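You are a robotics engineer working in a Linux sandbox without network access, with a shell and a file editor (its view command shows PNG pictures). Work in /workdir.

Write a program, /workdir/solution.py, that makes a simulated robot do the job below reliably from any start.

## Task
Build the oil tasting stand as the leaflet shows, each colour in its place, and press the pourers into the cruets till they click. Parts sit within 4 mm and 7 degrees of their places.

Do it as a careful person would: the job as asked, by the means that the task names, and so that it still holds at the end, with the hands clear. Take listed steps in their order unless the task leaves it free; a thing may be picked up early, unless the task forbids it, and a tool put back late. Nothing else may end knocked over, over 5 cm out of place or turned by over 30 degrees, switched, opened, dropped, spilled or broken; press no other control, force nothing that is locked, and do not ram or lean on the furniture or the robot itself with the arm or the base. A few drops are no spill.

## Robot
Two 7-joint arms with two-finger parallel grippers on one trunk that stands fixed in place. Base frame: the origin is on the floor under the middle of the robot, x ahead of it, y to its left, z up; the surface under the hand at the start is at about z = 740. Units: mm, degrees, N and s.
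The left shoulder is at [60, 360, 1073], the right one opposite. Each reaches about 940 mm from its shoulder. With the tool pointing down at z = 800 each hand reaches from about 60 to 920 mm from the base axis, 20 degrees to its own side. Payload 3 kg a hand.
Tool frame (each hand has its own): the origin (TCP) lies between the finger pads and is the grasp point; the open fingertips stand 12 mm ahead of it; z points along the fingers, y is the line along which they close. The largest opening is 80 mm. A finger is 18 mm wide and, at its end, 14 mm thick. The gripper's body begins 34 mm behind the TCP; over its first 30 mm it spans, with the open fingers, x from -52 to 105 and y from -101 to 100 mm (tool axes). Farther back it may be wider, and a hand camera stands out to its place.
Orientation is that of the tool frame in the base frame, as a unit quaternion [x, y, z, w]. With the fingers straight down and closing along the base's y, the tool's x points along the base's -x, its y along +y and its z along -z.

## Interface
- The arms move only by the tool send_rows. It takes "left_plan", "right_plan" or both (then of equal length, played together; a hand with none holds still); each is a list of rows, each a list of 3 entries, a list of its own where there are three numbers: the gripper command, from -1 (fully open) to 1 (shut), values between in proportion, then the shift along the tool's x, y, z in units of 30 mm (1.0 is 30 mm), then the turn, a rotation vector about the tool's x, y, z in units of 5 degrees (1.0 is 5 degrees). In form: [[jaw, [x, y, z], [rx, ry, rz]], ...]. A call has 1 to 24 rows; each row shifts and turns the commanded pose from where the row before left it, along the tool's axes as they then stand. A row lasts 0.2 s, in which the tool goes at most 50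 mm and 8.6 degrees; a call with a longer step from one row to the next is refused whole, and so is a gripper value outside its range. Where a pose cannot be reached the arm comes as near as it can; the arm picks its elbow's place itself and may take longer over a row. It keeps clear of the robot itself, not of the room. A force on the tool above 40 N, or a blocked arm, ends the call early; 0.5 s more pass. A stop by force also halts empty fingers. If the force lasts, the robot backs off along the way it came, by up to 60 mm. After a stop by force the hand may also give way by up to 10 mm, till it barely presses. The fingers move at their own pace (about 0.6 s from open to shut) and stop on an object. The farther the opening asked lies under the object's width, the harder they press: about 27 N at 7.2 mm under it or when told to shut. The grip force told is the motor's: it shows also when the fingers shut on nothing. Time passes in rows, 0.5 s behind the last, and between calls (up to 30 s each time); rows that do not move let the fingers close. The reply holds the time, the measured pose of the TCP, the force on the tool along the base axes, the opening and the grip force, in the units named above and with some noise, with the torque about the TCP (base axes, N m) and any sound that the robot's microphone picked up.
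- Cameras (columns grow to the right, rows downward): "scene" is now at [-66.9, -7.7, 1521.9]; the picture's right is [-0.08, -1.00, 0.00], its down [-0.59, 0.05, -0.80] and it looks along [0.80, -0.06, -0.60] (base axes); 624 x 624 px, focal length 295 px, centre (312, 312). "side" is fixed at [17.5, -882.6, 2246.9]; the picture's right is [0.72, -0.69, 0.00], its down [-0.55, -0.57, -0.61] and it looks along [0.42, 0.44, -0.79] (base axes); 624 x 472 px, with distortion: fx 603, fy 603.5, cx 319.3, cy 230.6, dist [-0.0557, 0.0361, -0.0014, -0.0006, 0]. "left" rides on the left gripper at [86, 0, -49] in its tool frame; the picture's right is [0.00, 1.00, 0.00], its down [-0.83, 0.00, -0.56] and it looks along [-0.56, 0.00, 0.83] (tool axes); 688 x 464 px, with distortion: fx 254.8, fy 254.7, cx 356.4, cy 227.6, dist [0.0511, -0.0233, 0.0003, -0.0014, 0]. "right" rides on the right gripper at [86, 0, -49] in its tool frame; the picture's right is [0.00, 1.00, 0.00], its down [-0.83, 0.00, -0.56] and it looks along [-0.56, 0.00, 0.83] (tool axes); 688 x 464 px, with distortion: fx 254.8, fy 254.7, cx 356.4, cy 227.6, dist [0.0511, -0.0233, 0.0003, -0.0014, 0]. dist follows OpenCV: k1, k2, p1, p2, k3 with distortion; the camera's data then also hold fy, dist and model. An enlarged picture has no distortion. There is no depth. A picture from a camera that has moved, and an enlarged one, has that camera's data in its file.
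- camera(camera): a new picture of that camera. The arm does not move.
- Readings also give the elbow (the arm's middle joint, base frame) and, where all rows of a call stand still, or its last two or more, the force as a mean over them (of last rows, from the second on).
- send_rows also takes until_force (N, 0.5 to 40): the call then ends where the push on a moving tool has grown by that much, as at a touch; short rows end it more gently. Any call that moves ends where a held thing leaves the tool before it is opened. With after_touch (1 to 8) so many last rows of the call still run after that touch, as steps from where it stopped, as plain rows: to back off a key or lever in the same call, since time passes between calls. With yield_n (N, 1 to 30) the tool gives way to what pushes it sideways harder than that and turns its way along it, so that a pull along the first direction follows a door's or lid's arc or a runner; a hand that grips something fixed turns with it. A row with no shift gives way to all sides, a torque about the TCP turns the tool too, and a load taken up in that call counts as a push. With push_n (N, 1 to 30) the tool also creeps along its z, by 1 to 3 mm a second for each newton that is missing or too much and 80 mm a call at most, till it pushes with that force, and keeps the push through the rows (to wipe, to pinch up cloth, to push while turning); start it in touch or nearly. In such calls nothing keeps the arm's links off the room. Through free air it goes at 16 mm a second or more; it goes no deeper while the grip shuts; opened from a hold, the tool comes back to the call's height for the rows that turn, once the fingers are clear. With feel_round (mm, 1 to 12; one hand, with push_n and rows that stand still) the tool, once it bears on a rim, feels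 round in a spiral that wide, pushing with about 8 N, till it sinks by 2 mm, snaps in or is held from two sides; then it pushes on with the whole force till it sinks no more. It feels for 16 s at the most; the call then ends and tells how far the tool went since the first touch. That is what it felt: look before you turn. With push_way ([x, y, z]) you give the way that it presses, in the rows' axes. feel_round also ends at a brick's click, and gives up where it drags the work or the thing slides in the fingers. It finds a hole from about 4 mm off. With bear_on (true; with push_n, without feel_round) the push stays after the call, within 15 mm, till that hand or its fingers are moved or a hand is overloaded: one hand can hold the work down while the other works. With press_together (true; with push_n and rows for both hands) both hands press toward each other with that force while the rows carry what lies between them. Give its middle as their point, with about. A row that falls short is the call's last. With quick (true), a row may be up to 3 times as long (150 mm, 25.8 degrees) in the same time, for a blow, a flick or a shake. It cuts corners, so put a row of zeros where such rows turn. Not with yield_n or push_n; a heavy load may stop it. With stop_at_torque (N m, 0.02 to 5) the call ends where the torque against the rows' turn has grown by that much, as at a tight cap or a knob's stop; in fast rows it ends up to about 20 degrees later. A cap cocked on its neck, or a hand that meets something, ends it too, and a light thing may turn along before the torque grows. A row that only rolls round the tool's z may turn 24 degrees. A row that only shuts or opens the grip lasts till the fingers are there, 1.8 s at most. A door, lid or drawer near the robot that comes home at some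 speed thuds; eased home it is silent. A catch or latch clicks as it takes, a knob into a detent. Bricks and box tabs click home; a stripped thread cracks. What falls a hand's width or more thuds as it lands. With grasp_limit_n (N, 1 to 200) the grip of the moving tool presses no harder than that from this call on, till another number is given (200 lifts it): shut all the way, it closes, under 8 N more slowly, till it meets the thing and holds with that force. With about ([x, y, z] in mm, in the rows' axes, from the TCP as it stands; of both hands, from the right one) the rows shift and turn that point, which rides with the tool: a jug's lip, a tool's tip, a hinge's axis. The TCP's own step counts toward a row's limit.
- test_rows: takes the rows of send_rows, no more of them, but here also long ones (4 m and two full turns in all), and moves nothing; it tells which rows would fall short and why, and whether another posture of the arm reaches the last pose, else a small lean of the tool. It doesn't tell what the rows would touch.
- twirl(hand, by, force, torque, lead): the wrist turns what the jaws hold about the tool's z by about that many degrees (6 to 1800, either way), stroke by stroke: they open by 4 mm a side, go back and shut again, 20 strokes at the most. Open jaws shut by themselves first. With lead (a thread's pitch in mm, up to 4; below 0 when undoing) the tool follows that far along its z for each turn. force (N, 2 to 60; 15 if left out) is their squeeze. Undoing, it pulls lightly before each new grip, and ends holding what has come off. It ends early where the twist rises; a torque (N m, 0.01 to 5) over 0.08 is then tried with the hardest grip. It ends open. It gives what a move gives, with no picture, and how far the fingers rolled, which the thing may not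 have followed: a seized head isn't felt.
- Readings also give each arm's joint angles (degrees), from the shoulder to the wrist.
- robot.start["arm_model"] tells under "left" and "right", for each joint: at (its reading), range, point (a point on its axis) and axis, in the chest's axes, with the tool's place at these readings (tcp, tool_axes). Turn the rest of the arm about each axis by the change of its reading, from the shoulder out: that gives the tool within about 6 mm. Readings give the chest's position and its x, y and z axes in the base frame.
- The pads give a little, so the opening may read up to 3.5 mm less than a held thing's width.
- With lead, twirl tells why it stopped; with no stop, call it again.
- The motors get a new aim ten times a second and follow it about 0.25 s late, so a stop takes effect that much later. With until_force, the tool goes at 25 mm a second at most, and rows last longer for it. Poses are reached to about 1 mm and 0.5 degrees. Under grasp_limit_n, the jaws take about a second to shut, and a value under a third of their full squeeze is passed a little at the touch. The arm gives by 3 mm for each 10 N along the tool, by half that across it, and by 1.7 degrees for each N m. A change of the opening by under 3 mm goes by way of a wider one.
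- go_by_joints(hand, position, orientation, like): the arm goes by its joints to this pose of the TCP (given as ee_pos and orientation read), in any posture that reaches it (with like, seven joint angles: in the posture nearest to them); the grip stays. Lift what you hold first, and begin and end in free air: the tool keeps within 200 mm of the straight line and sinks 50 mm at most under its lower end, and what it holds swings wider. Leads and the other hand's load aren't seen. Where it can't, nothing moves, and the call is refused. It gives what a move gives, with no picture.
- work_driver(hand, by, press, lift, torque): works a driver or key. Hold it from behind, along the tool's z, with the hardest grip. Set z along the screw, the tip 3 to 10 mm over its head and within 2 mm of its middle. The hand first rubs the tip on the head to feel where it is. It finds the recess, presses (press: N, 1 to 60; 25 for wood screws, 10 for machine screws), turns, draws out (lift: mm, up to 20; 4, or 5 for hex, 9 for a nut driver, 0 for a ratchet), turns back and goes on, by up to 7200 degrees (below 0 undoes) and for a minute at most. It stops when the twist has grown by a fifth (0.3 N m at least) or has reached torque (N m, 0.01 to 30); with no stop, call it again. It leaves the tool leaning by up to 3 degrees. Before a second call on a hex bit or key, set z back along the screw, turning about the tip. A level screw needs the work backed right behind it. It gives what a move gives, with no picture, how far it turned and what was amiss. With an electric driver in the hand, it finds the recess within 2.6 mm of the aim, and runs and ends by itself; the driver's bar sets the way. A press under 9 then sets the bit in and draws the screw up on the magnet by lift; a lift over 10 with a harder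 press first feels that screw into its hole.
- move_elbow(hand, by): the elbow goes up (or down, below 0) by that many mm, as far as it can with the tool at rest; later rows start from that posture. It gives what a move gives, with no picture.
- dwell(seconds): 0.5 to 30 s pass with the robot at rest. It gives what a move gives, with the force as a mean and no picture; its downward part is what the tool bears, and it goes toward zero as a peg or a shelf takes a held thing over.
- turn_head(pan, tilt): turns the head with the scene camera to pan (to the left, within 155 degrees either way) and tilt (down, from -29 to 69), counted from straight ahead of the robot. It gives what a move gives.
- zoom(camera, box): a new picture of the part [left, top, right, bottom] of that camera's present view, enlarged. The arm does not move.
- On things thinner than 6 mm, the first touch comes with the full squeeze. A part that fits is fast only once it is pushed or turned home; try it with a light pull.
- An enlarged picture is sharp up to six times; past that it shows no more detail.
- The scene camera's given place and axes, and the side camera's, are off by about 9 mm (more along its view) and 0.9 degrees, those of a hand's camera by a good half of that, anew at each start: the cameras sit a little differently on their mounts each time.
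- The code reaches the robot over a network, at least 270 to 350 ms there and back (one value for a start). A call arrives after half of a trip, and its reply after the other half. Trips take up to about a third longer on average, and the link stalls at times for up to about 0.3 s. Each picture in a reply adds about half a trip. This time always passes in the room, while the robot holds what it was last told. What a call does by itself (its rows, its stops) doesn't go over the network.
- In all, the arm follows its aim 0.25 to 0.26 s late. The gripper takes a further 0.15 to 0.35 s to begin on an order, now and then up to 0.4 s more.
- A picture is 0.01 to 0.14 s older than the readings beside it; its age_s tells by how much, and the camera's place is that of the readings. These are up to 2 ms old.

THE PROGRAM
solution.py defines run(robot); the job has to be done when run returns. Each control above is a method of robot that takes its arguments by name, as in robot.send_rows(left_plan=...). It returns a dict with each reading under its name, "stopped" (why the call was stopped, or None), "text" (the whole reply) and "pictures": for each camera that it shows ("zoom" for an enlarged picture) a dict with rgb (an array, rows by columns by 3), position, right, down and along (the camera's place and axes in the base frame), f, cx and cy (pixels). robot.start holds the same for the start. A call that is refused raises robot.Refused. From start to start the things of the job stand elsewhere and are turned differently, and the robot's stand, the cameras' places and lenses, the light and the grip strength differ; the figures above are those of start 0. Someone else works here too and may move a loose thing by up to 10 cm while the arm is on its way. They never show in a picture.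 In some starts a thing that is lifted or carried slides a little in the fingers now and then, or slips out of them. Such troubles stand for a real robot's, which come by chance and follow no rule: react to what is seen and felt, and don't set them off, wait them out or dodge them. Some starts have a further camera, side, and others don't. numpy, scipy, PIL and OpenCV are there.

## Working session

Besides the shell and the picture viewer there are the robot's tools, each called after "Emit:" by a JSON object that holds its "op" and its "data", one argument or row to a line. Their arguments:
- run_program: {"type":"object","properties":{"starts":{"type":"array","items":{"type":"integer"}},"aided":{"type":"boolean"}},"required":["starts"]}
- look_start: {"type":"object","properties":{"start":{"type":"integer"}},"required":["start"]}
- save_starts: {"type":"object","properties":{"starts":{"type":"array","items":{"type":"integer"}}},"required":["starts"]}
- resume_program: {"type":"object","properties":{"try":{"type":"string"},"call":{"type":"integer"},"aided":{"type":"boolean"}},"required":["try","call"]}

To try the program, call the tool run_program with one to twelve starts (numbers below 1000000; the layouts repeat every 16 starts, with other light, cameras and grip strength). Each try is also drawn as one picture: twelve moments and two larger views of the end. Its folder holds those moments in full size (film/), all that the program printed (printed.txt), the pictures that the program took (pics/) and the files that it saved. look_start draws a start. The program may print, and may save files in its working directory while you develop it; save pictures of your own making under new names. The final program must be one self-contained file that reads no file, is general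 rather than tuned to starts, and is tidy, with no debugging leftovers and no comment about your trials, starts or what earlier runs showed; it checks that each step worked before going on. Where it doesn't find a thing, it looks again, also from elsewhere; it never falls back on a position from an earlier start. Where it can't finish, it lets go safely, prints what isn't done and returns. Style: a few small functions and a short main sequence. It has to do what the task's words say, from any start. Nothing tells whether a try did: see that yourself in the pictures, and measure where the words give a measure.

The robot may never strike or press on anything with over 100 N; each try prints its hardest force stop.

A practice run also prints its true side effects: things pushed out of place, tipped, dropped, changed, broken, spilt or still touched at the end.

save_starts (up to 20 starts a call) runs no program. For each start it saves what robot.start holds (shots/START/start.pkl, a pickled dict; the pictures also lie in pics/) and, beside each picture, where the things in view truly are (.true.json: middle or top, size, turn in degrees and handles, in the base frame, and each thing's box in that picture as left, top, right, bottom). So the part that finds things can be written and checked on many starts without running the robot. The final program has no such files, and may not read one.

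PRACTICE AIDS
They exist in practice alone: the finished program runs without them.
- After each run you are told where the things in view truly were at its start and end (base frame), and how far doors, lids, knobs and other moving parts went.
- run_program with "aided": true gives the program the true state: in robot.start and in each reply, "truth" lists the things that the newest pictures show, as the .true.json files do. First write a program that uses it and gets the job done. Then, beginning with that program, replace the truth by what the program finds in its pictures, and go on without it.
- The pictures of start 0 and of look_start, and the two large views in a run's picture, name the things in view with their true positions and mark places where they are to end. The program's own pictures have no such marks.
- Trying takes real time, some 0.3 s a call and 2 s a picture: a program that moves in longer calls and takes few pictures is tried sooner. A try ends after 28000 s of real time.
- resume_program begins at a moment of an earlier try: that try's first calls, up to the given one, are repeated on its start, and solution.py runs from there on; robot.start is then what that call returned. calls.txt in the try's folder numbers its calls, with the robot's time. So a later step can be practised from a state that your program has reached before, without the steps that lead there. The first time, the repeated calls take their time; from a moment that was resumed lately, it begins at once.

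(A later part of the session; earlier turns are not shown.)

```bash
cd /workdir && cat src/b0_camera.py src/b1_view.py
```

```text
# ---------------------------------------------------------------- cameras

def camera_pose(picture):
    pose = shift(*picture["position"])
    pose[:3, :3] = Rotation.from_matrix(np.c_[picture["right"], picture["down"], picture["along"]]).as_matrix()
    return pose


class Camera:
    """A camera on the head or on a hand, and how far it sits off its given place."""

    def __init__(self, robot, name, picture, arm=None):
        self.robot, self.name, self.arm = robot, name, arm
        self.error, self.white = np.eye(4), None
        self.mount = inv(arm.pose) @ camera_pose(picture) if arm else camera_pose(picture)
        self.f, self.centre = picture["f"], np.array([picture["cx"], picture["cy"]])
        self.size = np.array(picture["rgb"].shape[1::-1])

    def look(self, points=None, margin=0.0):
        """A picture, enlarged to hold the points with a margin round them."""
        low, high = np.zeros(2), self.size
        if points is not None:
            seen = apply(inv((self.arm.pose @ self.mount if self.arm else self.mount) @ self.error), points)
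            depth = np.maximum(seen[:, 2:], 20)
            pixels, border = seen[:, :2] / depth * self.f + self.centre, margin / depth * self.f
            low, high = (pixels - border).min(0), (pixels + border).max(0)
        span = self.size * np.clip(((high - low) / self.size).max(), 1 / 6, 1)
        low = np.clip((low + high - span) / 2, 0, self.size - span)
        reply = self.robot.zoom(camera=self.name, box=[int(v) for v in (*low, *low + span)])
        return View(reply["pictures"]["zoom"], self)


# ---------------------------------------------------------------- seeing

HUES = {"yellow": (38, 64, 0.25), "green": (85, 175, 0.13), "red": (-25, 11, 0.3), "blue": (205, 245, 0.2),
        "oak": (24, 37, 0.33), "walnut": (9, 26, 0.18)}      # least hue, most hue, least saturation
FAINT_EDGE = 0.015
TABLE = np.array([(x, y) for x in range(480, 1040, 3) for y in range(-640, 640, 3)], float)


def sample(image, pixels):
    flat = pixels.reshape(-1, 2).astype(np.float32)
    padded = np.resize(flat, (len(flat) // 1024 + 1, 1024, 2))
    values = cv2.remap(image, padded, None, cv2.INTER_LINEAR)
    return values.reshape(-1, *image.shape[2:])[:len(flat)].reshape(*pixels.shape[:-1], *image.shape[2:])


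class View:
    """A picture, and the geometry that goes with it."""

    def __init__(self, picture, camera):
        self.camera, self.given = camera, camera_pose(picture)
        self.f, self.centre = picture["f"], np.array([picture["cx"], picture["cy"]]) - 0.5
        self.size = np.array(picture["rgb"].shape[1::-1])
        rgb = cv2.GaussianBlur(picture["rgb"].astype(np.float32), (0, 0), 1.0)
        if camera.white is None:
            grey = rgb[rgb.min(2) > 0.65 * rgb.max(2)]
            camera.white = np.median(grey[grey.sum(1) > np.median(grey.sum(1))], axis=0)
        self.rgb = rgb / camera.white
        light = 8 * (cv2.blur(self.rgb.mean(2), (7, 7))[..., None] + 0.2)
        dx, dy = cv2.Sobel(self.rgb, -1, 1, 0) / light, cv2.Sobel(self.rgb, -1, 0, 1) / light
        self.slopes = np.dstack([(dx * dx).mean(2), (dy * dy).mean(2), (dx * dy).mean(2)])
        xx, yy, xy = cv2.split(self.slopes)
        self.grain = {0: np.dstack([xx - yy, 2 * xy]) / (xx + yy + FAINT_EDGE ** 2)[..., None]}
        self.fingers = camera.arm.fingers() if camera.arm else []

    @property
    def eye(self):
        return self.given @ self.camera.error

    def project(self, points, eye=None):
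        seen = apply(inv(self.eye if eye is None else eye), points)
        return seen[..., :2] / np.maximum(seen[..., 2:], 1) * self.f + self.centre

    def scale(self, point):
        """Pixels to the mm at a point."""
        return self.f / max(apply(inv(self.eye), point)[2], 40)

    def shows(self, points, others):
        """Which points lie in the picture, and not behind the fingers or the other things."""
        pixels = self.project(points)
        shown = ((pixels > 3) & (pixels < self.size - 4)).all(1)
        for other in [*self.fingers, *others]:
            covered, back = self.project(apply(other.pose, other.shape.corners)), inv(other.pose)
            near = shown & ((pixels > covered.min(0) - 8) & (pixels < covered.max(0) + 8)).all(1)
            if near.any():
                shown[near] = ~other.shape.hides(apply(back, self.eye[:3, 3]), apply(back, points[near]), 1.0)
        return shown

    def outline(self, shape, pose, others):
        """The shape's points that should show as edges, their pixels, and the directions across them."""
        points, along = shape.outline(apply(inv(pose), self.eye[:3, 3]))
        shown = self.shows(apply(pose, points), others)
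        points, along = points[shown], along[shown]
        pixels = self.project(apply(pose, points))
        return points, pixels, unit(self.project(apply(pose, points + along * 0.1)) - pixels)[:, ::-1] * (1, -1)

    def match(self, shape, pose, others, reach):
        """The outline's points, the directions across it, the edges met that way, and how plain they are."""
        points, pixels, across = self.outline(shape, pose, others)
        span = max(reach * self.scale(pose[:3, 3]), 1.5)
        steps = np.arange(-np.ceil(span) - 1, np.ceil(span) + 1.1, 0.5)
        xx, yy, xy = sample(self.slopes, pixels[:, None] + across[:, None] * steps[:, None]).transpose(2, 0, 1)
        a, b = across.T[:, :, None]
        strength = np.sqrt(np.maximum((a * a - b * b) * (xx - yy) + 4 * a * b * xy, 0))
        before, at, after = strength[:, :-2], strength[:, 1:-1], strength[:, 2:]
        worth = (at >= before) * (at > after) * at / (at + FAINT_EDGE) * np.exp(-0.5 * (steps[1:-1] / span) ** 2)
        best = np.arange(len(points)), worth.argmax(1)
        between_steps = (before - after)[best] / np.minimum((before - 2 * at + after)[best], -1e-9) / 4
        offset = steps[1:-1][best[1]] + np.clip(between_steps, -0.5, 0.5)
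        plain = (worth[best] > 0) * at[best] ** 2 / (at[best] ** 2 + FAINT_EDGE ** 2)
        return points, across, pixels + across * offset[:, None], plain

    def misfit(self, match, pose, eye=None):
        """How far each matched point lies from its edge, in shares of what is to be expected."""
        points, across, edges, _ = match
        expected = max(0.25 * self.scale(pose[:3, 3]), 0.4)
        return ((self.project(apply(pose, points), eye) - edges) * across).sum(1) / expected

    def support(self, shape, pose, others=()):
        """The share of the outline that the picture bears out."""
        match = self.match(shape, pose, others, 1.0)
        return (match[3] * np.exp(-(self.misfit(match, pose) / 3) ** 2)).sum() / (len(match[3]) + 10)

    def mask(self, colour):
        hue, saturation, _ = cv2.split(cv2.cvtColor(self.rgb, cv2.COLOR_RGB2HSV))
        if colour == "steel":
            glinting = cv2.blur(np.linalg.norm(self.grain[0], axis=2), (7, 7)) > 0.3
            return ((saturation < 0.25) & glinting).astype(np.float32)
        low, high, least = HUES[colour]
        return (((hue - low) % 360 < high - low) & (saturation > least)).astype(np.float32)

    def likeness(self, shape, poses, others, blur):
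        """For poses close to the first one: how well the outline lies on edges that run its way."""
        points, _, across = self.outline(shape, poses[0], others)
        every = slice(None, None, len(points) // 150 + 1)
        sigma = np.ceil(2 * blur * self.scale(poses[0, :3, 3])) / 2
        if sigma not in self.grain:
            self.grain[sigma] = cv2.GaussianBlur(self.grain[0], (0, 0), sigma)
        a, b = across[every].T
        met = sample(self.grain[sigma], self.project(placed(poses, points[every])))
        return (met * np.c_[a * a - b * b, 2 * a * b]).sum((1, 2)) / (len(a) + 10)


def placed(poses, points):
    return points @ poses[:, :3, :3].transpose(0, 2, 1) + poses[:, None, :3, 3]


def soften(misfit, weight):
    return np.sign(misfit) * np.sqrt(weight * np.log1p(misfit ** 2))


def settle(view, shape, pose, play, others=(), pivot=None):
    """Fits a pose to the edges. The play tells how far it may be off along and about the pivot's axes."""
    pivot, play = pose if pivot is None else pivot, np.array(play, float)
    rest = inv(pivot) @ pose

    def moved(shares):
        return pivot @ nudge(shares * play) @ rest

    count = min(int(6 * np.prod(1 + play / (1, 1, 1, 2, 2, 2))), 3000)
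    tries = np.r_[np.zeros((1, 6)), np.random.default_rng(0).uniform(-1, 1, (count, 6))]
    scores = view.likeness(shape, np.array([moved(t) for t in tries]), others, 0.7)
    shares = tries[(scores * (1 - 0.15 * (tries[:, play > 0] ** 2).mean(1))).argmax()]
    for reach in (2.0, 1.2, 0.8, 0.8):
        match = view.match(shape, moved(shares), others, reach)
        shares = least_squares(lambda s: np.r_[soften(view.misfit(match, moved(s)), match[3]), 2 * s],
                               shares, max_nfev=12).x
    return moved(shares)


def racked(kind, pose):
    return [Thing(kind.rack, pose)] if kind.rack else []


def showing(views, shape, pose, others):
    """The views that show a shape, and the weight of each; in all the weights come to nearly 1."""
    shares = {view: view.shows(apply(pose, shape.core), others).mean() for view in views}
    return {view: share / (sum(shares.values()) + 0.05) for view, share in shares.items() if share > 0.2}


def guesses(masks, kind, table, others):
    """The few poses in which a part that stands ready would best explain the pictures."""
    middle = kind.shape.core.mean(0)
    spots = np.c_[TABLE, np.full(len(TABLE), table + kind.stands)]
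    spots = spots[sum(sample(cv2.dilate(mask, np.ones((7, 7))), view.project(spots + middle))
                      for view, mask in masks.items()) > 0]
    for other, z in itertools.product(others, (3 - kind.stands, middle[2])):
        if other.shape is not kind.rack:
            spots = spots[box_distances(other.shape.boxes, apply(inv(other.pose), spots + (0, 0, z))) > 8]
    best = {}
    for yaw in kind.yaws or [0]:
        poses = np.tile(turn(z=yaw), (len(spots), 1, 1))
        poses[:, :3, 3] = spots
        covers = {view: sample(mask, view.project(placed(poses, kind.shape.core))).mean(1)
                  for view, mask in masks.items()}
        most = np.max(list(covers.values()), axis=0)
        patches = np.where(most > 0.3, (spots[:, :2] // 40) @ (100, 1), 0)
        for patch in np.unique(patches[patches > 0]):
            near = np.flatnonzero(patches == patch)
            near = near[np.argsort(-most[near])]
            beside = [*others, *racked(kind, poses[near[0]])]
            scores = np.zeros(len(near))
            for view, weight in showing(masks, kind.shape, poses[near[0]], beside).items():
                scores += weight * view.likeness(kind.shape, poses[near], beside, 1.3) * covers[view][near] ** 0.5
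            best[scores.max()] = poses[near[scores.argmax()]]
    return [best[score] for score in sorted(best, reverse=True)[:6]]


def judge(masks, kind, pose, others, play=3.0):
    """How plainly the pictures show a part near a pose, by its edges and its colour, and where exactly."""
    beside, fits = [*others, *racked(kind, pose)], [(0.0, pose)]
    for view, weight in showing(masks, kind.shape, pose, beside).items():
        fit = settle(view, kind.shape, pose, (play, play, 0, 0, 0, kind.yaws.step * play / 6 if kind.yaws else 0), beside)
        core = apply(fit, kind.shape.core)
        filled = sample(masks[view], view.project(core))[view.shows(core, beside)]
        fits.append((weight * view.support(kind.shape, fit, beside) * min(2 * filled.sum() / (len(filled) + 1), 1), fit))
    return sum(quality for quality, _ in fits), max(fits, key=lambda one: one[0])[1]


def find(views, part, table, others=()):
    """How plainly the pictures show a part standing ready among the others, and its pose."""
    masks = {view: view.mask(part.colour) for view in views}
    for view, twin in itertools.product(views, others):
        for box in twin.shape.boxes if twin.colour == part.colour else []:
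            corners = apply(twin.pose, np.array(list(itertools.product(*box.T))))
            cv2.fillConvexPoly(masks[view], cv2.convexHull(view.project(corners).astype(np.int32)), 0)
    found = [judge(masks, part.kind, pose, others) for pose in guesses(masks, part.kind, table, others)]
    return max(found, key=lambda one: one[0], default=(0.0, None))


def calibrate(sightings):
    """From views of the board, each with its rough pose: its true pose, and how the cameras sit on their mounts."""
    cameras = list({view.camera: None for view, _ in sightings})
    matches = [(view, view.match(BOARD, settle(view, BOARD, seen, (4, 4, 6, 0.7, 0.7, 0.7)), (), 0.8))
               for view, seen in sightings]
    spreads = np.array([(5, 5, 5, 0.5, 0.5, 0.5) if camera.arm else (9, 9, 12, 0.9, 0.9, 0.9) for camera in cameras])

    def unpack(values):
        board = sightings[-1][1] @ shift(*values[:3]) @ turn(z=values[3])
        return board, dict(zip(cameras, map(nudge, values[4:].reshape(-1, 6) * spreads)))

    def misfits(values):
        board, errors = unpack(values)
        return np.concatenate([view.misfit(match, board, view.given @ errors[view.camera]) * match[3]
                               for view, match in matches] + [values[4:]])

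    rough = least_squares(misfits, np.zeros(4 + spreads.size), loss="soft_l1").x
    board, errors = unpack(least_squares(misfits, rough, loss="cauchy").x)
    for camera in cameras:
        camera.error = errors[camera]
    return board


def read_leaflet(view, table):
    """The colours from left to right in the leaflet's plan, and the leaflet's pose; None if the plan is not seen."""
    discs, dark = [], (view.rgb.max(2) < 0.75).astype(np.float32)
    for colour in COLOURS:
        _, _, boxes, middles = cv2.connectedComponentsWithStats(view.mask(colour).astype(np.uint8))
        discs.append([])
        for (*_, width, height, area), middle in zip(boxes[1:], middles[1:]):
            ray = view.eye[:3, :3] @ np.r_[(middle - view.centre) / view.f, 1]
            place = view.eye[:3, 3] + ray * (table + DISC_HEIGHT - view.eye[2, 3]) / ray[2]
            size = DISC_SIZE * view.scale(place)
            rim = sample(dark, middle + circle(0.75 * size, 0)[:, :2]).mean()
            if 0.7 < width / size < 1.35 and area > 0.65 * width * height > 0.3 * size ** 2 and rim > 0.7:
                discs[-1].append((colour, place))
    for row in itertools.product(*discs):
        colours, places = zip(*sorted(row, key=lambda disc: -disc[1][1]))
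        across = (places[0] - places[3]) / 3
        if abs(np.linalg.norm(across) - DISC_PITCH) < 2 and np.abs(np.diff(places, axis=0) + across).max() < 3:
            middle = np.mean(places, axis=0)
            return colours, shift(*middle[:2], table) @ turn(z=np.degrees(np.arctan2(-across[0], across[1])))
    return None
```

```bash
cd /workdir && cat src/c_plan.py src/d_arm.py src/e_bench.py
```

```text
# ---------------------------------------------------------------- room for the hand

HAND_BOXES = np.array([
    [(-22, -102, -50), (22, 102, -34)], [(-32, -104, -98), (32, 104, -50)],      # palm
    [(-52, -16, -82), (-28, 16, -40)], [(-48, -92, -160), (48, 92, -98)],        # its back, flange
    [(72, -15, -72), (105, 15, -34)], [(30, -7, -84), (75, 7, -58)]], float)     # camera, its stalk
HAND_CORNERS = np.array([corner for box in HAND_BOXES for corner in itertools.product(*box.T)])
FINGER_BOXES = np.array([[(-9, 0, -7), (9, 14, 12)], [(-10, 8, -15), (10, 20, -7)],
                         [(-11, 6, -34), (11, 26.5, -15)]], float)
FINGER = Shape([block(*(high - low)[:2], low[2], high[2], y=(low + high)[1] / 2) for low, high in FINGER_BOXES])
WRIST_BACK, WRIST_OFFSET, WRIST_RADIUS = 207.0, 88.0, 55.0
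ARM_LENGTH = 714.0
SIDESTEPS = (-70, 0), (-50, 60), (-50, -60), (0, 80), (0, -80)


def finger_boxes(gap):
    one = FINGER_BOXES + (0, gap / 2, 0)
    return np.concatenate([one, np.sort(one * (1, -1, 1), axis=1)])


def wrist_balls(shoulder):
    """Middles of the balls that the wrist may fill, for a shoulder given in the tool's frame."""
    toward = np.degrees(np.arctan2(shoulder[1], shoulder[0]))
    joint = np.array([(WRIST_OFFSET, y, -WRIST_BACK) for y in (-70, 0, 70)])
    return np.concatenate([apply(turn(z=toward + swing), joint) for swing in (-25, 25)] + [[(0, 0, -WRIST_BACK)]])


def clearance(arm, poses, gap, obstacles):
    """The least distance of a hand at these poses, and of its load, from the obstacles' points."""
    boxes, least = np.concatenate([HAND_BOXES, finger_boxes(gap)]), 99.0
    for pose in poses:
        points = apply(inv(pose), obstacles)
        near = points[(np.abs(points - (25, 0, -70)) < (110, 135, 115)).all(1)]
        wrist = cdist(wrist_balls(apply(inv(pose), arm.shoulder)), points[points[:, 2] < -120]).min(initial=199.0)
        least = box_distances(boxes, near).min(initial=min(least, wrist - WRIST_RADIUS))
        if arm.load:
            least = box_distances(arm.load.shape.boxes, apply(inv(arm.hold), points)).min(initial=least)
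        if least < 0:
            break
    return least


def strain(arm, pose):
    """How awkward a pose is for an arm; infinite where it is out of reach."""
    x, y, z = apply(inv(pose), arm.shoulder)
    stretch = np.hypot(np.hypot(x, y) - WRIST_OFFSET, z + WRIST_BACK)
    outward = pose[:2, 3] - arm.shoulder[:2]
    azimuth = np.degrees(np.arctan2(pose[0, 1], -pose[1, 1]))
    roll = wrap(arm.outward * (azimuth - np.degrees(np.arctan2(outward[1], outward[0]))) - 60) + 60
    forward = np.degrees(np.arcsin(pose[:2, 2] @ outward / np.linalg.norm(outward)))
    if stretch > ARM_LENGTH or not -28 < roll < 140 or forward > 25 + (np.linalg.norm(outward) - 480) / 10:
        return np.inf
    return max(stretch - 680, 0) / 8 + abs(roll - 10) / 50 + max(-roll - 10, 0) / 10


def route(arm, goal, obstacles, ceiling):
    """The corners of a low, free way to the goal: out of the tight place, across, and in again."""
    def room(*corners):
        if any(strain(arm, corner) == np.inf for corner in corners[1:]):
            return -np.inf
        poses = sum((between(a, b, 15) for a, b in zip(corners, corners[1:])), [corners[0]])
        return clearance(arm, poses, max(arm.opening, arm.gap), obstacles)

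    def ways_out(end, z, sidesteps):
        top, needed = at_height(end, max(z, end[2, 3])), min(room(end) - 1, 10)
        ways = [[top]] + [[shift(*step) @ pose for pose in way] for step in sidesteps for way in ([top], [end, top])]
        return [way for way in ways if room(way[-1]) > 15 and room(end, *way) > needed][:3]

    for sidesteps in ((), SIDESTEPS):
        for z in np.arange(min(arm.pose[2, 3], goal[2, 3]), ceiling, 20):
            for out, back in itertools.product(ways_out(arm.pose, z, sidesteps), ways_out(goal, z, sidesteps)):
                if room(out[-1], back[-1]) > 15:
                    return *out, *back[::-1], goal
    raise Trouble(f"the {arm.side} hand finds no free way")


# ---------------------------------------------------------------- the arms

WIDE_OPEN, SHUT = 80.0, 0.0


class Arm:
    """One arm: what it last read, its camera, and the part that it carries."""

    def __init__(self, robot, side):
        self.robot, self.side, self.outward = robot, side, 1 if side == "left" else -1
        chest = np.array(robot.start["chest position"])
        self.shoulder = chest + (60, 360 * self.outward, 0) @ np.array(robot.start["chest axes"])
        self.rest = shift(*self.shoulder + (500, 60 * self.outward, -25)) @ attitude(0, 25)
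        self.opening, self.heard, self.load, self.hold = WIDE_OPEN, "", None, None
        self.read(robot.start)
        self.camera = Camera(robot, side, robot.start["pictures"][side], self)

    def read(self, reply):
        self.pose = shift(*reply[self.side + "_ee_pos"])
        self.pose[:3, :3] = Rotation.from_quat(reply[self.side + "_orientation"]).as_matrix()
        self.gap = reply[self.side + "_finger_gap"]
        self.heard += reply.get("heard") or ""
        if self.load:
            self.load.pose = self.pose @ self.hold

    def carry(self, part, pose):
        """Notes that the part lies in the fingers, at this pose."""
        self.load, self.hold, part.pose = part, inv(self.pose) @ pose, pose

    def fingers(self):
        return [Thing(FINGER, self.pose @ turn(z=half) @ shift(y=self.gap / 2)) for half in (0, 180)]

    def play(self, poses, **options):
        """Sends the hand through the poses. Returns why it stopped early, or None."""
        steps = [inv(a) @ b for a, b in zip([self.pose] + poses, poses)]
        rows = [[1 - 2 * self.opening / WIDE_OPEN, (step[:3, 3] / 30).tolist(), (rotvec(step) / 5).tolist()]
                for step in steps]
        for first in range(0, len(rows), 24):
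            reply = self.robot.send_rows(**{self.side + "_plan": rows[first:first + 24]}, **options)
            self.read(reply)
            if self.load and self.gap < 3:
                lost, self.load.pose, self.load = self.load, None, None
                raise Trouble(f"the {lost} is no longer in the fingers")
            if reply["stopped"]:
                return reply["stopped"]
        return None

    def go(self, *goals):
        """Moves through free air by way of the goals, and comes to rest at the last."""
        for _ in range(3):
            legs = [between(a, b, 25 if self.load else 40) + [b] for a, b in zip((self.pose,) + goals, goals)]
            stopped = self.play(sum(legs, []) + [goals[-1]])
            if stopped:
                raise Trouble(f"the {self.side} arm was stopped: {stopped}")
            goals = goals[-1:]
            if distance(self.pose, goals[0]) < 2 and angle(self.pose, goals[0]) < 0.9:
                return

    def slide(self, by, step, **options):
        """Shifts the hand in a straight line. Returns why it stopped early, or None."""
        goal = shift(*by) @ self.pose
        return self.play(between(self.pose, goal, step) + [goal], **options)

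    def press(self, force, rows, **options):
        """Pushes straight down."""
        self.play([self.pose] * rows, push_n=force, push_way=(-self.pose[2, :3]).tolist(), **options)

    def grip(self, opening):
        self.opening = min(opening, WIDE_OPEN)
        if opening > SHUT:
            self.load = None
        self.play([self.pose])


# ---------------------------------------------------------------- what stands where

TABLE_HEIGHT = 740.0
SEEN = 0.3                                  # a thing that shows less plainly than this is not taken as seen
BOARD_LOOKS = (-60, 60, 190, 50, 5), (-110, 0, 170, 0, 30), (-130, -20, 130, -25, 50)   # x, y, z, azimuth, pitch


class Bench:
    """The arms, the head's camera, and what is known of the things on the table."""

    def __init__(self, robot):
        self.arms = [Arm(robot, side) for side in ("left", "right")]
        robot.turn_head(pan=-3, tilt=38)
        self.head = Camera(robot, "scene", robot.camera(camera="scene")["pictures"]["scene"])
        self.table, self.colours, self.fixtures = TABLE_HEIGHT, None, []
        self.board = Thing(BOARD, None, BASE.colour, BASE, 0)
        self.parts = [Thing(kind.shape, None, kind.colour or colour, kind)
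                      for kind in STEPS for colour in COLOURS[:len(kind.seats)]]

    def things(self, without=None):
        everything = [self.board, *self.parts, *self.fixtures]
        return [thing for thing in everything if thing.pose is not None and thing is not without]

    def loose(self, kind=None):
        return [part for part in self.parts if part.seat is None and (kind is None or part.kind is kind)]

    def missing(self):
        return [part for part in self.parts if part.pose is None]

    def obstacles(self, without=None):
        return np.concatenate([apply(thing.pose, thing.shape.skin) for thing in self.things(without)]
                              + [np.zeros((1, 3))])

    def host(self, kind, seat):
        """The thing that takes a part in at this seat."""
        return next(thing for thing in self.things()
                    if thing.kind is kind.host and thing.seat == seat % len(kind.host.seats))

    def place(self, kind, seat):
        host = self.host(kind, seat)
        return host.pose @ inv(host.kind.seats[host.seat]) @ kind.seats[seat]

    def note(self, thing, pose):
        """Takes down where a thing was seen. What is built in goes with the board."""
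        for part in self.parts if thing is self.board else []:
            if part.seat is not None:
                part.pose = pose @ inv(thing.pose) @ part.pose
        if thing.kind.rack and thing.seat is None:
            self.fixtures = [other for other in self.fixtures if distance(other.pose, pose) > 20]
            self.fixtures += racked(thing.kind, pose)
        thing.pose = pose

    def search(self, views):
        """Looks for the missing parts in the views; the plainest first, since they may hide others."""
        for least in (0.42, SEEN):
            for part in sorted(self.missing(), key=lambda part: -part.shape.height):
                quality, pose = find(views, part, self.table, self.things())
                if quality > least:
                    self.note(part, pose)

    def region(self, xs, ys):
        return np.array(list(itertools.product(xs, ys, (self.table, self.table + 120))))


def travel(bench, arm, goal):
    """Takes a hand to the goal, with the other one out of the way."""
    if distance(arm.pose, goal) < 12 and angle(arm.pose, goal) < 8:
        arm.go(goal)
    else:
        park(bench, [other for other in bench.arms if other is not arm])
        arm.go(*route(arm, goal, bench.obstacles(arm.load), bench.table + 400))


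def park(bench, arms):
    for arm in arms:
        if distance(arm.pose, arm.rest) > 12:
            arm.go(*route(arm, arm.rest, bench.obstacles(arm.load), bench.table + 400))


def head_views(bench):
    return [bench.head.look(bench.region((520, 1000), ys)) for ys in ((-620, -130), (-260, 200), (80, 520))]


def hand_views(bench):
    """Views from the two hands: first one of each half of the table, then closer ones all over it."""
    lookouts = [(640, 320, 45, (560, 980), (170, 470))]
    lookouts += [(x, y, 30, (x - 110, x + 150), (y - 130, y + 130)) for y in (220, 0, 440) for x in (720, 560)]
    for (x, y, pitch, xs, ys), arm in itertools.product(lookouts, bench.arms):
        try:
            travel(bench, arm, shift(x, y * arm.outward, bench.table + 260) @ attitude(0, pitch))
        except Trouble:
            continue
        yield arm.camera.look(bench.region(xs, np.multiply(ys, arm.outward)))


def get_ready(bench):
    """Turns the hands' cameras to the table, finds the board, and learns from it how the cameras sit."""
    for arm in bench.arms:
        arm.go(shift(*arm.rest[:3, 3]) @ attitude(90 * arm.outward, 0), arm.rest)
    for ys in ((-260, 200), (-620, 520)):
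        view = bench.head.look(bench.region((520, 1000), ys))
        quality, rough = find([view], bench.board, bench.table)
        if quality > SEEN / 2:
            break
    else:
        raise Trouble("the board is not to be seen")
    sightings = [(view, rough)]
    for arm in bench.arms:
        for x, y, z, azimuth, pitch in BOARD_LOOKS:
            arm.go(rough @ shift(x, y * arm.outward, z) @ attitude(azimuth * arm.outward, pitch))
            view = arm.camera.look()
            sightings.append((view, find([view], bench.board, bench.table)[1]))
        arm.go(arm.rest)
    bench.board.pose = calibrate([(view, pose) for view, pose in sightings if pose is not None])
    bench.table = bench.board.pose[2, 3]


def survey(bench):
    """Reads the leaflet and finds the loose parts afresh; while one is missing, it looks from elsewhere too."""
    park(bench, bench.arms)
    more = hand_views(bench)
    views = head_views(bench) + list(itertools.islice(more, 2))
    for part in bench.loose():
        part.pose = None
    while views[-1]:
        for view in views:
            plan = None if bench.colours else read_leaflet(view, bench.table)
            if plan:
                bench.colours = plan[0]
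                bench.fixtures.append(Thing(LEAFLET, plan[1]))
        bench.search(views)
        if bench.colours and not bench.missing():
            return
        views.append(next(more, None))
    if not bench.colours:
        raise Trouble("the leaflet cannot be read")
```

```bash
cd /workdir && cat src/f_job.py dev/record.py dev/notes.py
```

```text
# ---------------------------------------------------------------- choosing a grasp

# The hand's pose on the part, and by how much a round part is turned on its way to the seat.
Plan = namedtuple("Plan", "cost part seat arm grip take spin")
LET_GO = 8.0                                # the fingers open this much wider to let go


def rise(part, grip):
    """How far the hand goes up to be clear of the part."""
    return part.shape.height - grip.at[2] + 18


def awkwardness(bench, arm, pose, opening, height, obstacles):
    """How much is against the hand coming straight down to a pose from this height."""
    cost = max(strain(arm, pose), strain(arm, shift(z=height) @ pose))
    if cost == np.inf or apply(pose, HAND_CORNERS)[:, 2].min() < bench.table + BOARD_TOP + 4:
        return np.inf
    room = clearance(arm, [shift(z=z) @ pose for z in np.linspace(0, height, 4)], opening, obstacles)
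    return cost + max(12 - room, 0) ** 2 / 16 if room > 1.5 else np.inf


def plans(bench, part, seat):
    """The ways to take a part and put it in its seat."""
    kind, goal = part.kind, bench.place(part.kind, seat)
    points = np.concatenate([apply(thing.pose, thing.shape.skin) for thing in bench.things(part)
                             if thing.shape is not kind.rack])
    here, there = (points[np.linalg.norm(points[:, :2] - pose[:2, 3], axis=1) < 330] for pose in (part.pose, goal))
    for arm, grip in itertools.product(bench.arms, kind.grips):
        up = rise(part, grip)
        for pitch in grip.pitches:
            tips = 12 * np.cos(np.radians(pitch)) + 9 * abs(np.sin(np.radians(pitch)))
            hands = [shift(*grip.at) @ shift(z=tips) @ attitude(azimuth, pitch) for azimuth in grip.azimuths]
            takes = np.array([awkwardness(bench, arm, part.pose @ turn(y=-grip.tip) @ hand, grip.opening, up, here)
                              for hand in hands])
            if takes.min() < np.inf:
                puts = np.array([awkwardness(bench, arm, goal @ hand, grip.width + LET_GO, max(up, kind.entry + 10),
                                             there) for hand in hands])
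                i, j = [(takes + puts).argmin()] * 2 if kind.yaws else (takes.argmin(), puts.argmin())
                cost = takes[i] + puts[j] + grip.cost + abs(pitch - np.mean(grip.pitches)) / 20
                if cost < np.inf:
                    yield Plan(cost, part, seat, arm, grip, hands[i], grip.azimuths[j] - grip.azimuths[i])


def choose(bench, kind):
    """The next move of a step: the seats are filled from right to left as far as the parts can be got at."""
    taken, options = [part.seat for part in bench.parts if part.kind is kind], []
    for seat in reversed(range(len(kind.seats))):
        for part in bench.loose(kind):
            if seat not in taken and part.pose is not None and part.colour == (kind.colour or bench.colours[seat]):
                options += plans(bench, part, seat)
        if any(plan.cost < 9 for plan in options):
            break
    if not options:
        raise Trouble(f"no {kind.name} can be found and reached")
    return min(options, key=lambda plan: plan.cost)


# ---------------------------------------------------------------- taking a part

def approach(bench, plan):
    """Brings the open hand over the part and looks. Returns whether all there stands as it was thought to."""
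    arm, part, expected = plan.arm, plan.part, plan.part.pose
    arm.opening = plan.grip.opening
    travel(bench, arm, shift(z=rise(part, plan.grip)) @ part.pose @ turn(y=-plan.grip.tip) @ plan.take)
    view = arm.camera.look(apply(part.pose, part.shape.corners), 60)
    quality, pose = find([view], part, bench.table, bench.things(part))
    LOG('pre', part, quality, pose, expected)
    if quality < SEEN:
        raise Trouble(f"the {part} is not where it was")
    bench.note(part, pose)
    for other in bench.loose():
        if other is not part and other.pose is not None and distance(other.pose, pose) < 130:
            quality, seen = judge({view: view.mask(other.colour)}, other.kind, other.pose, bench.things(other))
            LOG('nb', other, quality, seen, other.pose)
            if quality > SEEN:
                bench.note(other, seen)
    return distance(pose, expected) < 5 and angle(pose, expected) < 10


def pick_up(plan):
    arm, part, grip = plan.arm, plan.part, plan.grip
    take = part.pose @ turn(y=-grip.tip) @ plan.take
    arm.go(shift(z=rise(part, grip) - 8) @ take)
    arm.slide((take - arm.pose)[:3, 3], 5, until_force=6)
    LOG('down', part, 0, arm.pose, take)
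    if distance(arm.pose, take) > 4:
        raise Trouble(f"the fingers met something on their way down to the {part}")
    off = (inv(take) @ arm.pose)[:3, 3] * (1, 0, 1)
    arm.grip(SHUT)
    if abs(arm.gap - grip.width) > 4:
        raise Trouble(f"the fingers did not close on the {part}")
    arm.carry(part, arm.pose @ shift(*-off) @ inv(plan.take))
    arm.slide((0, 0, rise(part, grip)), 10)


# ---------------------------------------------------------------- putting it in

def check_hold(bench, arm, view):
    """Sees how the part lies in the fingers now."""
    part, others = arm.load, bench.things(arm.load)
    pivot = shift(*arm.pose[:3, 3]) @ turn(z=heading(arm.pose @ turn(z=-90)) + 90)
    spin = 1.0 if part.kind.yaws else 0.0
    fits = [settle(view, part.shape, part.pose, play, others, pivot)
            for play in ((2.5, 1, 1, 0.7, 2, 1.5 * spin), (8, 1, 12, 1, 20, 2 * spin))]
    supports = [view.support(part.shape, fit, others) for fit in fits]
    best = int(supports[1] > supports[0] + 0.1)
    LOG('hold', part, supports, fits[best], part.pose)
    if supports[best] < SEEN:
        raise Trouble(f"it cannot be seen how the {part} lies in the fingers")
    arm.carry(part, fits[best])


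def check_host(bench, host, place, view):
    """Sees where the thing that is to take a part in stands now."""
    others = bench.things(host)
    pose = settle(view, host.shape, host.pose, (4, 4, 0, 0, 0, 1 if host.kind.yaws else 0), others, place)
    support = view.support(host.shape, pose, others)
    LOG('host', host, support, pose @ inv(host.pose) @ place, place)
    if support < SEEN:
        raise Trouble(f"the {host} is not where it was")
    bench.note(host, pose)


def insert(arm, goal, entry):
    """Lowers the load into its place, feeling for the opening if it meets the rim. Returns whether it went in."""
    def height():
        return arm.load.pose[2, 3] - goal[2, 3]

    arm.go(shift(z=entry + 7) @ goal @ inv(arm.hold))
    for above in (entry + 5, entry + 3):
        arm.slide((shift(z=above) @ goal - arm.load.pose)[:3, 3], 5)
    LOG('aim', arm.load, 0, arm.load.pose, goal)
    arm.slide((0, 0, -height() - 5), 2, until_force=5)
    LOG('lowered', arm.load, 0, arm.load.pose, goal)
    if height() > max(entry - 3, 3):
        arm.press(8, 3, feel_round=3)
        LOG('felt', arm.load, 0, arm.load.pose, goal)
    if 1.5 < height() < entry - 3:
        arm.press(8, int(np.clip(height() / 2, 8, 24)), yield_n=1)
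        LOG('yield', arm.load, 0, arm.load.pose, goal)
    return height() < 5


def clicked(arm):
    return arm.heard.rfind("snap") > arm.heard.rfind("pop")


def put_in(bench, plan):
    arm, part, kind = plan.arm, plan.part, plan.part.kind

    def goal():
        return bench.place(kind, plan.seat) @ turn(z=plan.spin)

    for _ in range(5):
        hover = shift(z=kind.entry + 10)
        travel(bench, arm, hover @ goal() @ inv(arm.hold))
        view = arm.camera.look(apply(part.pose, part.shape.corners), 45)
        check_hold(bench, arm, view)
        check_host(bench, bench.host(kind, plan.seat), goal(), view)
        if distance(part.pose, hover @ goal()) < 5 and angle(part.pose, goal()) < 4:
            arm.heard = ""
            if insert(arm, goal(), kind.entry):
                break
            arm.slide((0, 0, (hover @ goal() - part.pose)[2, 3]), 10)
    else:
        raise Trouble(f"the {part} does not go in")
    for force in (10, 18) if kind is POURERS else ():
        if not clicked(arm):
            arm.press(force, 8, yield_n=1)
            LOG('pressed', arm.load, force, arm.load.pose, goal())
    arm.grip(arm.gap + LET_GO)
    arm.slide((0, 0, rise(part, plan.grip)), 15)
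    view, others = arm.camera.look(apply(part.pose, part.shape.corners), 25), bench.things(part)
    part.pose = settle(view, part.shape, goal(), (2, 2, 0, 0, 0, 1 if kind.yaws else 0), others)
    support = view.support(part.shape, part.pose, others)
    LOG('after', part, support, part.pose, goal(), arm.heard)
    if support < SEEN or distance(part.pose, goal()) > 4:
        raise Trouble(f"the {part} does not sit in its place")
    part.seat = plan.seat


def let_go(bench, plan, origin):
    """After a trouble: puts back what the hand still holds, and gets the hand clear."""
    arm = plan.arm
    if arm.load:
        entry = max(plan.part.kind.rack.height, 0) - plan.part.shape.corners[:, 2].min() if plan.part.kind.rack else 0
        travel(bench, arm, shift(z=entry + 20) @ origin @ inv(arm.hold))
        insert(arm, origin, entry)
    arm.grip(max(arm.gap, plan.grip.width) + LET_GO)
    arm.slide((0, 0, rise(plan.part, plan.grip)), 15)


def build(bench, kind):
    """One step of the leaflet: puts in all parts of a kind."""
    troubles = 0
    while bench.loose(kind):
        plan = origin = None
        try:
            plan = choose(bench, kind)
            LOG('plan', plan.part, plan.cost, plan.part.pose, None, plan.arm.side, plan.grip.at, plan.grip.tip, rotvec(plan.take @ turn(x=180)).round(), plan.spin)
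            if approach(bench, plan):
                origin = plan.part.pose
                pick_up(plan)
                put_in(bench, plan)
        except Trouble as trouble:
            print(f"Trouble: {trouble}.")
            LOG('trouble', None, 0, None, None, str(trouble))
            if origin is not None:
                let_go(bench, plan, origin)
            troubles += 1
            if troubles > 2:
                raise
            survey(bench)


def run(robot):
    bench = Bench(robot)
    try:
        get_ready(bench)
        survey(bench)
        for kind in STEPS:
            build(bench, kind)
    except Trouble as trouble:
        print(f"Giving up: {trouble}.")
    park(bench, bench.arms)
    left = ", ".join(str(part) for part in bench.loose())
    print(f"Not done: {left}." if left else "The stand is built.")


import pickle, time, traceback
np.set_printoptions(suppress=True, precision=1, linewidth=170)
NOTES = []
def LOG(tag, thing, value, pose, expected, *more):
    NOTES.append(dict(call=len(REC.log) - 1, tag=tag, name=str(thing), value=value, pose=pose, expected=expected, more=more, state=STATE()))
def STATE():
    b = BENCH[0]
    return dict(table=b.table, colours=b.colours, things=[(t.kind.name if t.kind else [k.name for k in STEPS if k.rack is t.shape], t.colour, t.pose, t.seat) for t in [b.board] + b.parts + b.fixtures],
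                cams={c.name: (c.error, c.white) for c in [b.head] + [a.camera for a in b.arms]}, loads={a.side: (b.parts.index(a.load), a.hold) for a in b.arms if a.load})
BENCH = []
_init = Bench.__init__
def _init2(self, robot):
    _init(self, robot); BENCH.append(self)
Bench.__init__ = _init2
class Recorder:
    def __init__(s, robot):
        s._robot, s.start, s.Refused, s.log, s.tag, s.last = robot, robot.start, robot.Refused, [], None, robot.start
        s.log.append(('start', {}, s.strip(robot.start), None))
    def strip(s, r):
        r = dict(r); r['pictures'] = {k: {a: b for a, b in p.items() if a != 'rgb'} for k, p in r.get('pictures', {}).items()}
        return r
    def __getattr__(s, name):
        def call(**kw):
            r = getattr(s._robot, name)(**kw)
            s.log.append((name, kw, s.strip(r), s.tag)); s.tag = None
            if 'time_s' in r: s.last = r
            return r
        return call
_run = run
def run(robot):
    global REC
    REC = Recorder(robot); t0 = time.process_time()
    try: _run(REC)
    except Exception: print(traceback.format_exc())
    finally:
        pickle.dump(REC.log, open('log.pkl', 'wb')); pickle.dump(NOTES, open('notes.pkl', 'wb'))
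        print('calls', len(REC.log), 'robot time', REC.last.get('time_s'), 'cpu', round(time.process_time() - t0))
from offline import *
import functools
def LOG(*a): pass
@functools.lru_cache(16)
def notes(n): return pickle.load(open(rundir(n)+'/notes.pkl','rb'))
KINDS={k.name:k for k in STEPS+(BASE,)}
def true_of(n,e):
    L=load(n); c=e['call']; kind=e['name'].split()[-1]; ref=e['pose'] if e['pose'] is not None else e['expected']
    if kind not in SH or kind=='pourer' or ref is None or L[c][0]!='zoom': return None
    T=[t for t in L[c][2].get('truth',[]) if t['name'].endswith(kind)]
    return min(T,key=lambda t:distance(tpose(t),ref),default=None)
def f(a,d=1): return '('+' '.join(f'{x:.{d}f}' for x in np.ravel(a))+')'
def line(n,e):
    s=f"{e['call']} {e['tag']} {e['name']} {f(e['value'],2) if np.any(e['value']) else ''}"
    if e['pose'] is not None:
        s+=' d'+f((e['pose']-e['expected'])[:3,3])+' r'+f(rotvec(e['pose']@inv(e['expected']))) if e['expected'] is not None else f(e['pose'][:3,3],0)
    t=true_of(n,e) if e['tag'] in('pre','hold','after','nb') else None
    if t and e['pose'] is not None: s+=' vsT'+f((e['pose']-tpose(t))[:3,3])+(f" tilt{t['tilt']}" if t['tilt'] else '')
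    return s+' '+' '.join(str(m) for m in e['more'])
def tell(n,a=0,b=9999,tags=None,name=''):
    for e in notes(n):
        if a<=e['call']<=b and (tags is None and e['tag']!='nb' or tags and e['tag'] in tags) and name in e['name']: print(line(n,e))
def restore(n,e):
    """A Bench as it was at a note, and the rig to rebuild views."""
    r=Rig(n); st=e['state']; b=Bench.__new__(Bench); b.arms=list(r.arms.values()); b.head=r.cams['scene']; b.table,b.colours=st['table'],st['colours']
    for k,c in r.cams.items(): c.error,c.white=st['cams'][k]
    th=[Thing(KINDS[k].shape,p,c,KINDS[k],s) if isinstance(k,str) else Thing(KINDS[k[0]].rack if k else LEAFLET,p) for k,c,p,s in st['things']]
    b.board,b.parts,b.fixtures=th[0],th[1:21],th[21:]
    j=e['call']
    while 'left_ee_pos' not in r.L[j][2]: j-=1
    for a in b.arms:
        a.read(r.L[j][2])
        if a.side in st['loads']: a.load,a.hold=b.parts[st['loads'][a.side][0]],st['loads'][a.side][1]
    b.rig=r; return b
def note_at(n,call,tag=None): return [e for e in notes(n) if e['call']==call and tag in(None,e['tag'])][-1]
def overlay(n,call,tag=None):
    b=restore(n,note_at(n,call,tag)); v=b.rig.view(call); im=(v.rgb*170).clip(0,255).astype(np.uint8)[:,:,::-1].copy()
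    for t in b.things():
        if t.kind:
            for p in v.outline(t.shape,t.pose,b.things(t))[1]: cv2.circle(im,tuple((p*16).round().astype(int).tolist()),14,(255,0,255),-1,cv2.LINE_AA,4)
    return im
def moved(n):
    """Loose things whose true place changed on the table."""
    seen=[]
    for i,l in enumerate(load(n)):
        for t in l[2].get('truth',[]) if l[0] in('zoom','start','camera') else []:
            c=np.array(t['centre']); onboard=610<c[0]<830 and -240<c[1]<140
            if t['foot_top_z'][0]<755 and not onboard and not any(nm==t['name'] and np.linalg.norm(c-p)<3 for nm,p in seen):
                seen.append((t['name'],c))
                if i>36: print('  new at',i,t['name'],c,'tilt',t['tilt'],'| plans',[(e['call'],e['name']) for e in notes(n) if e['tag']=='plan' and e['call']<=i][-2:])
if __name__=='__main__': exec(sys.argv[1])
```

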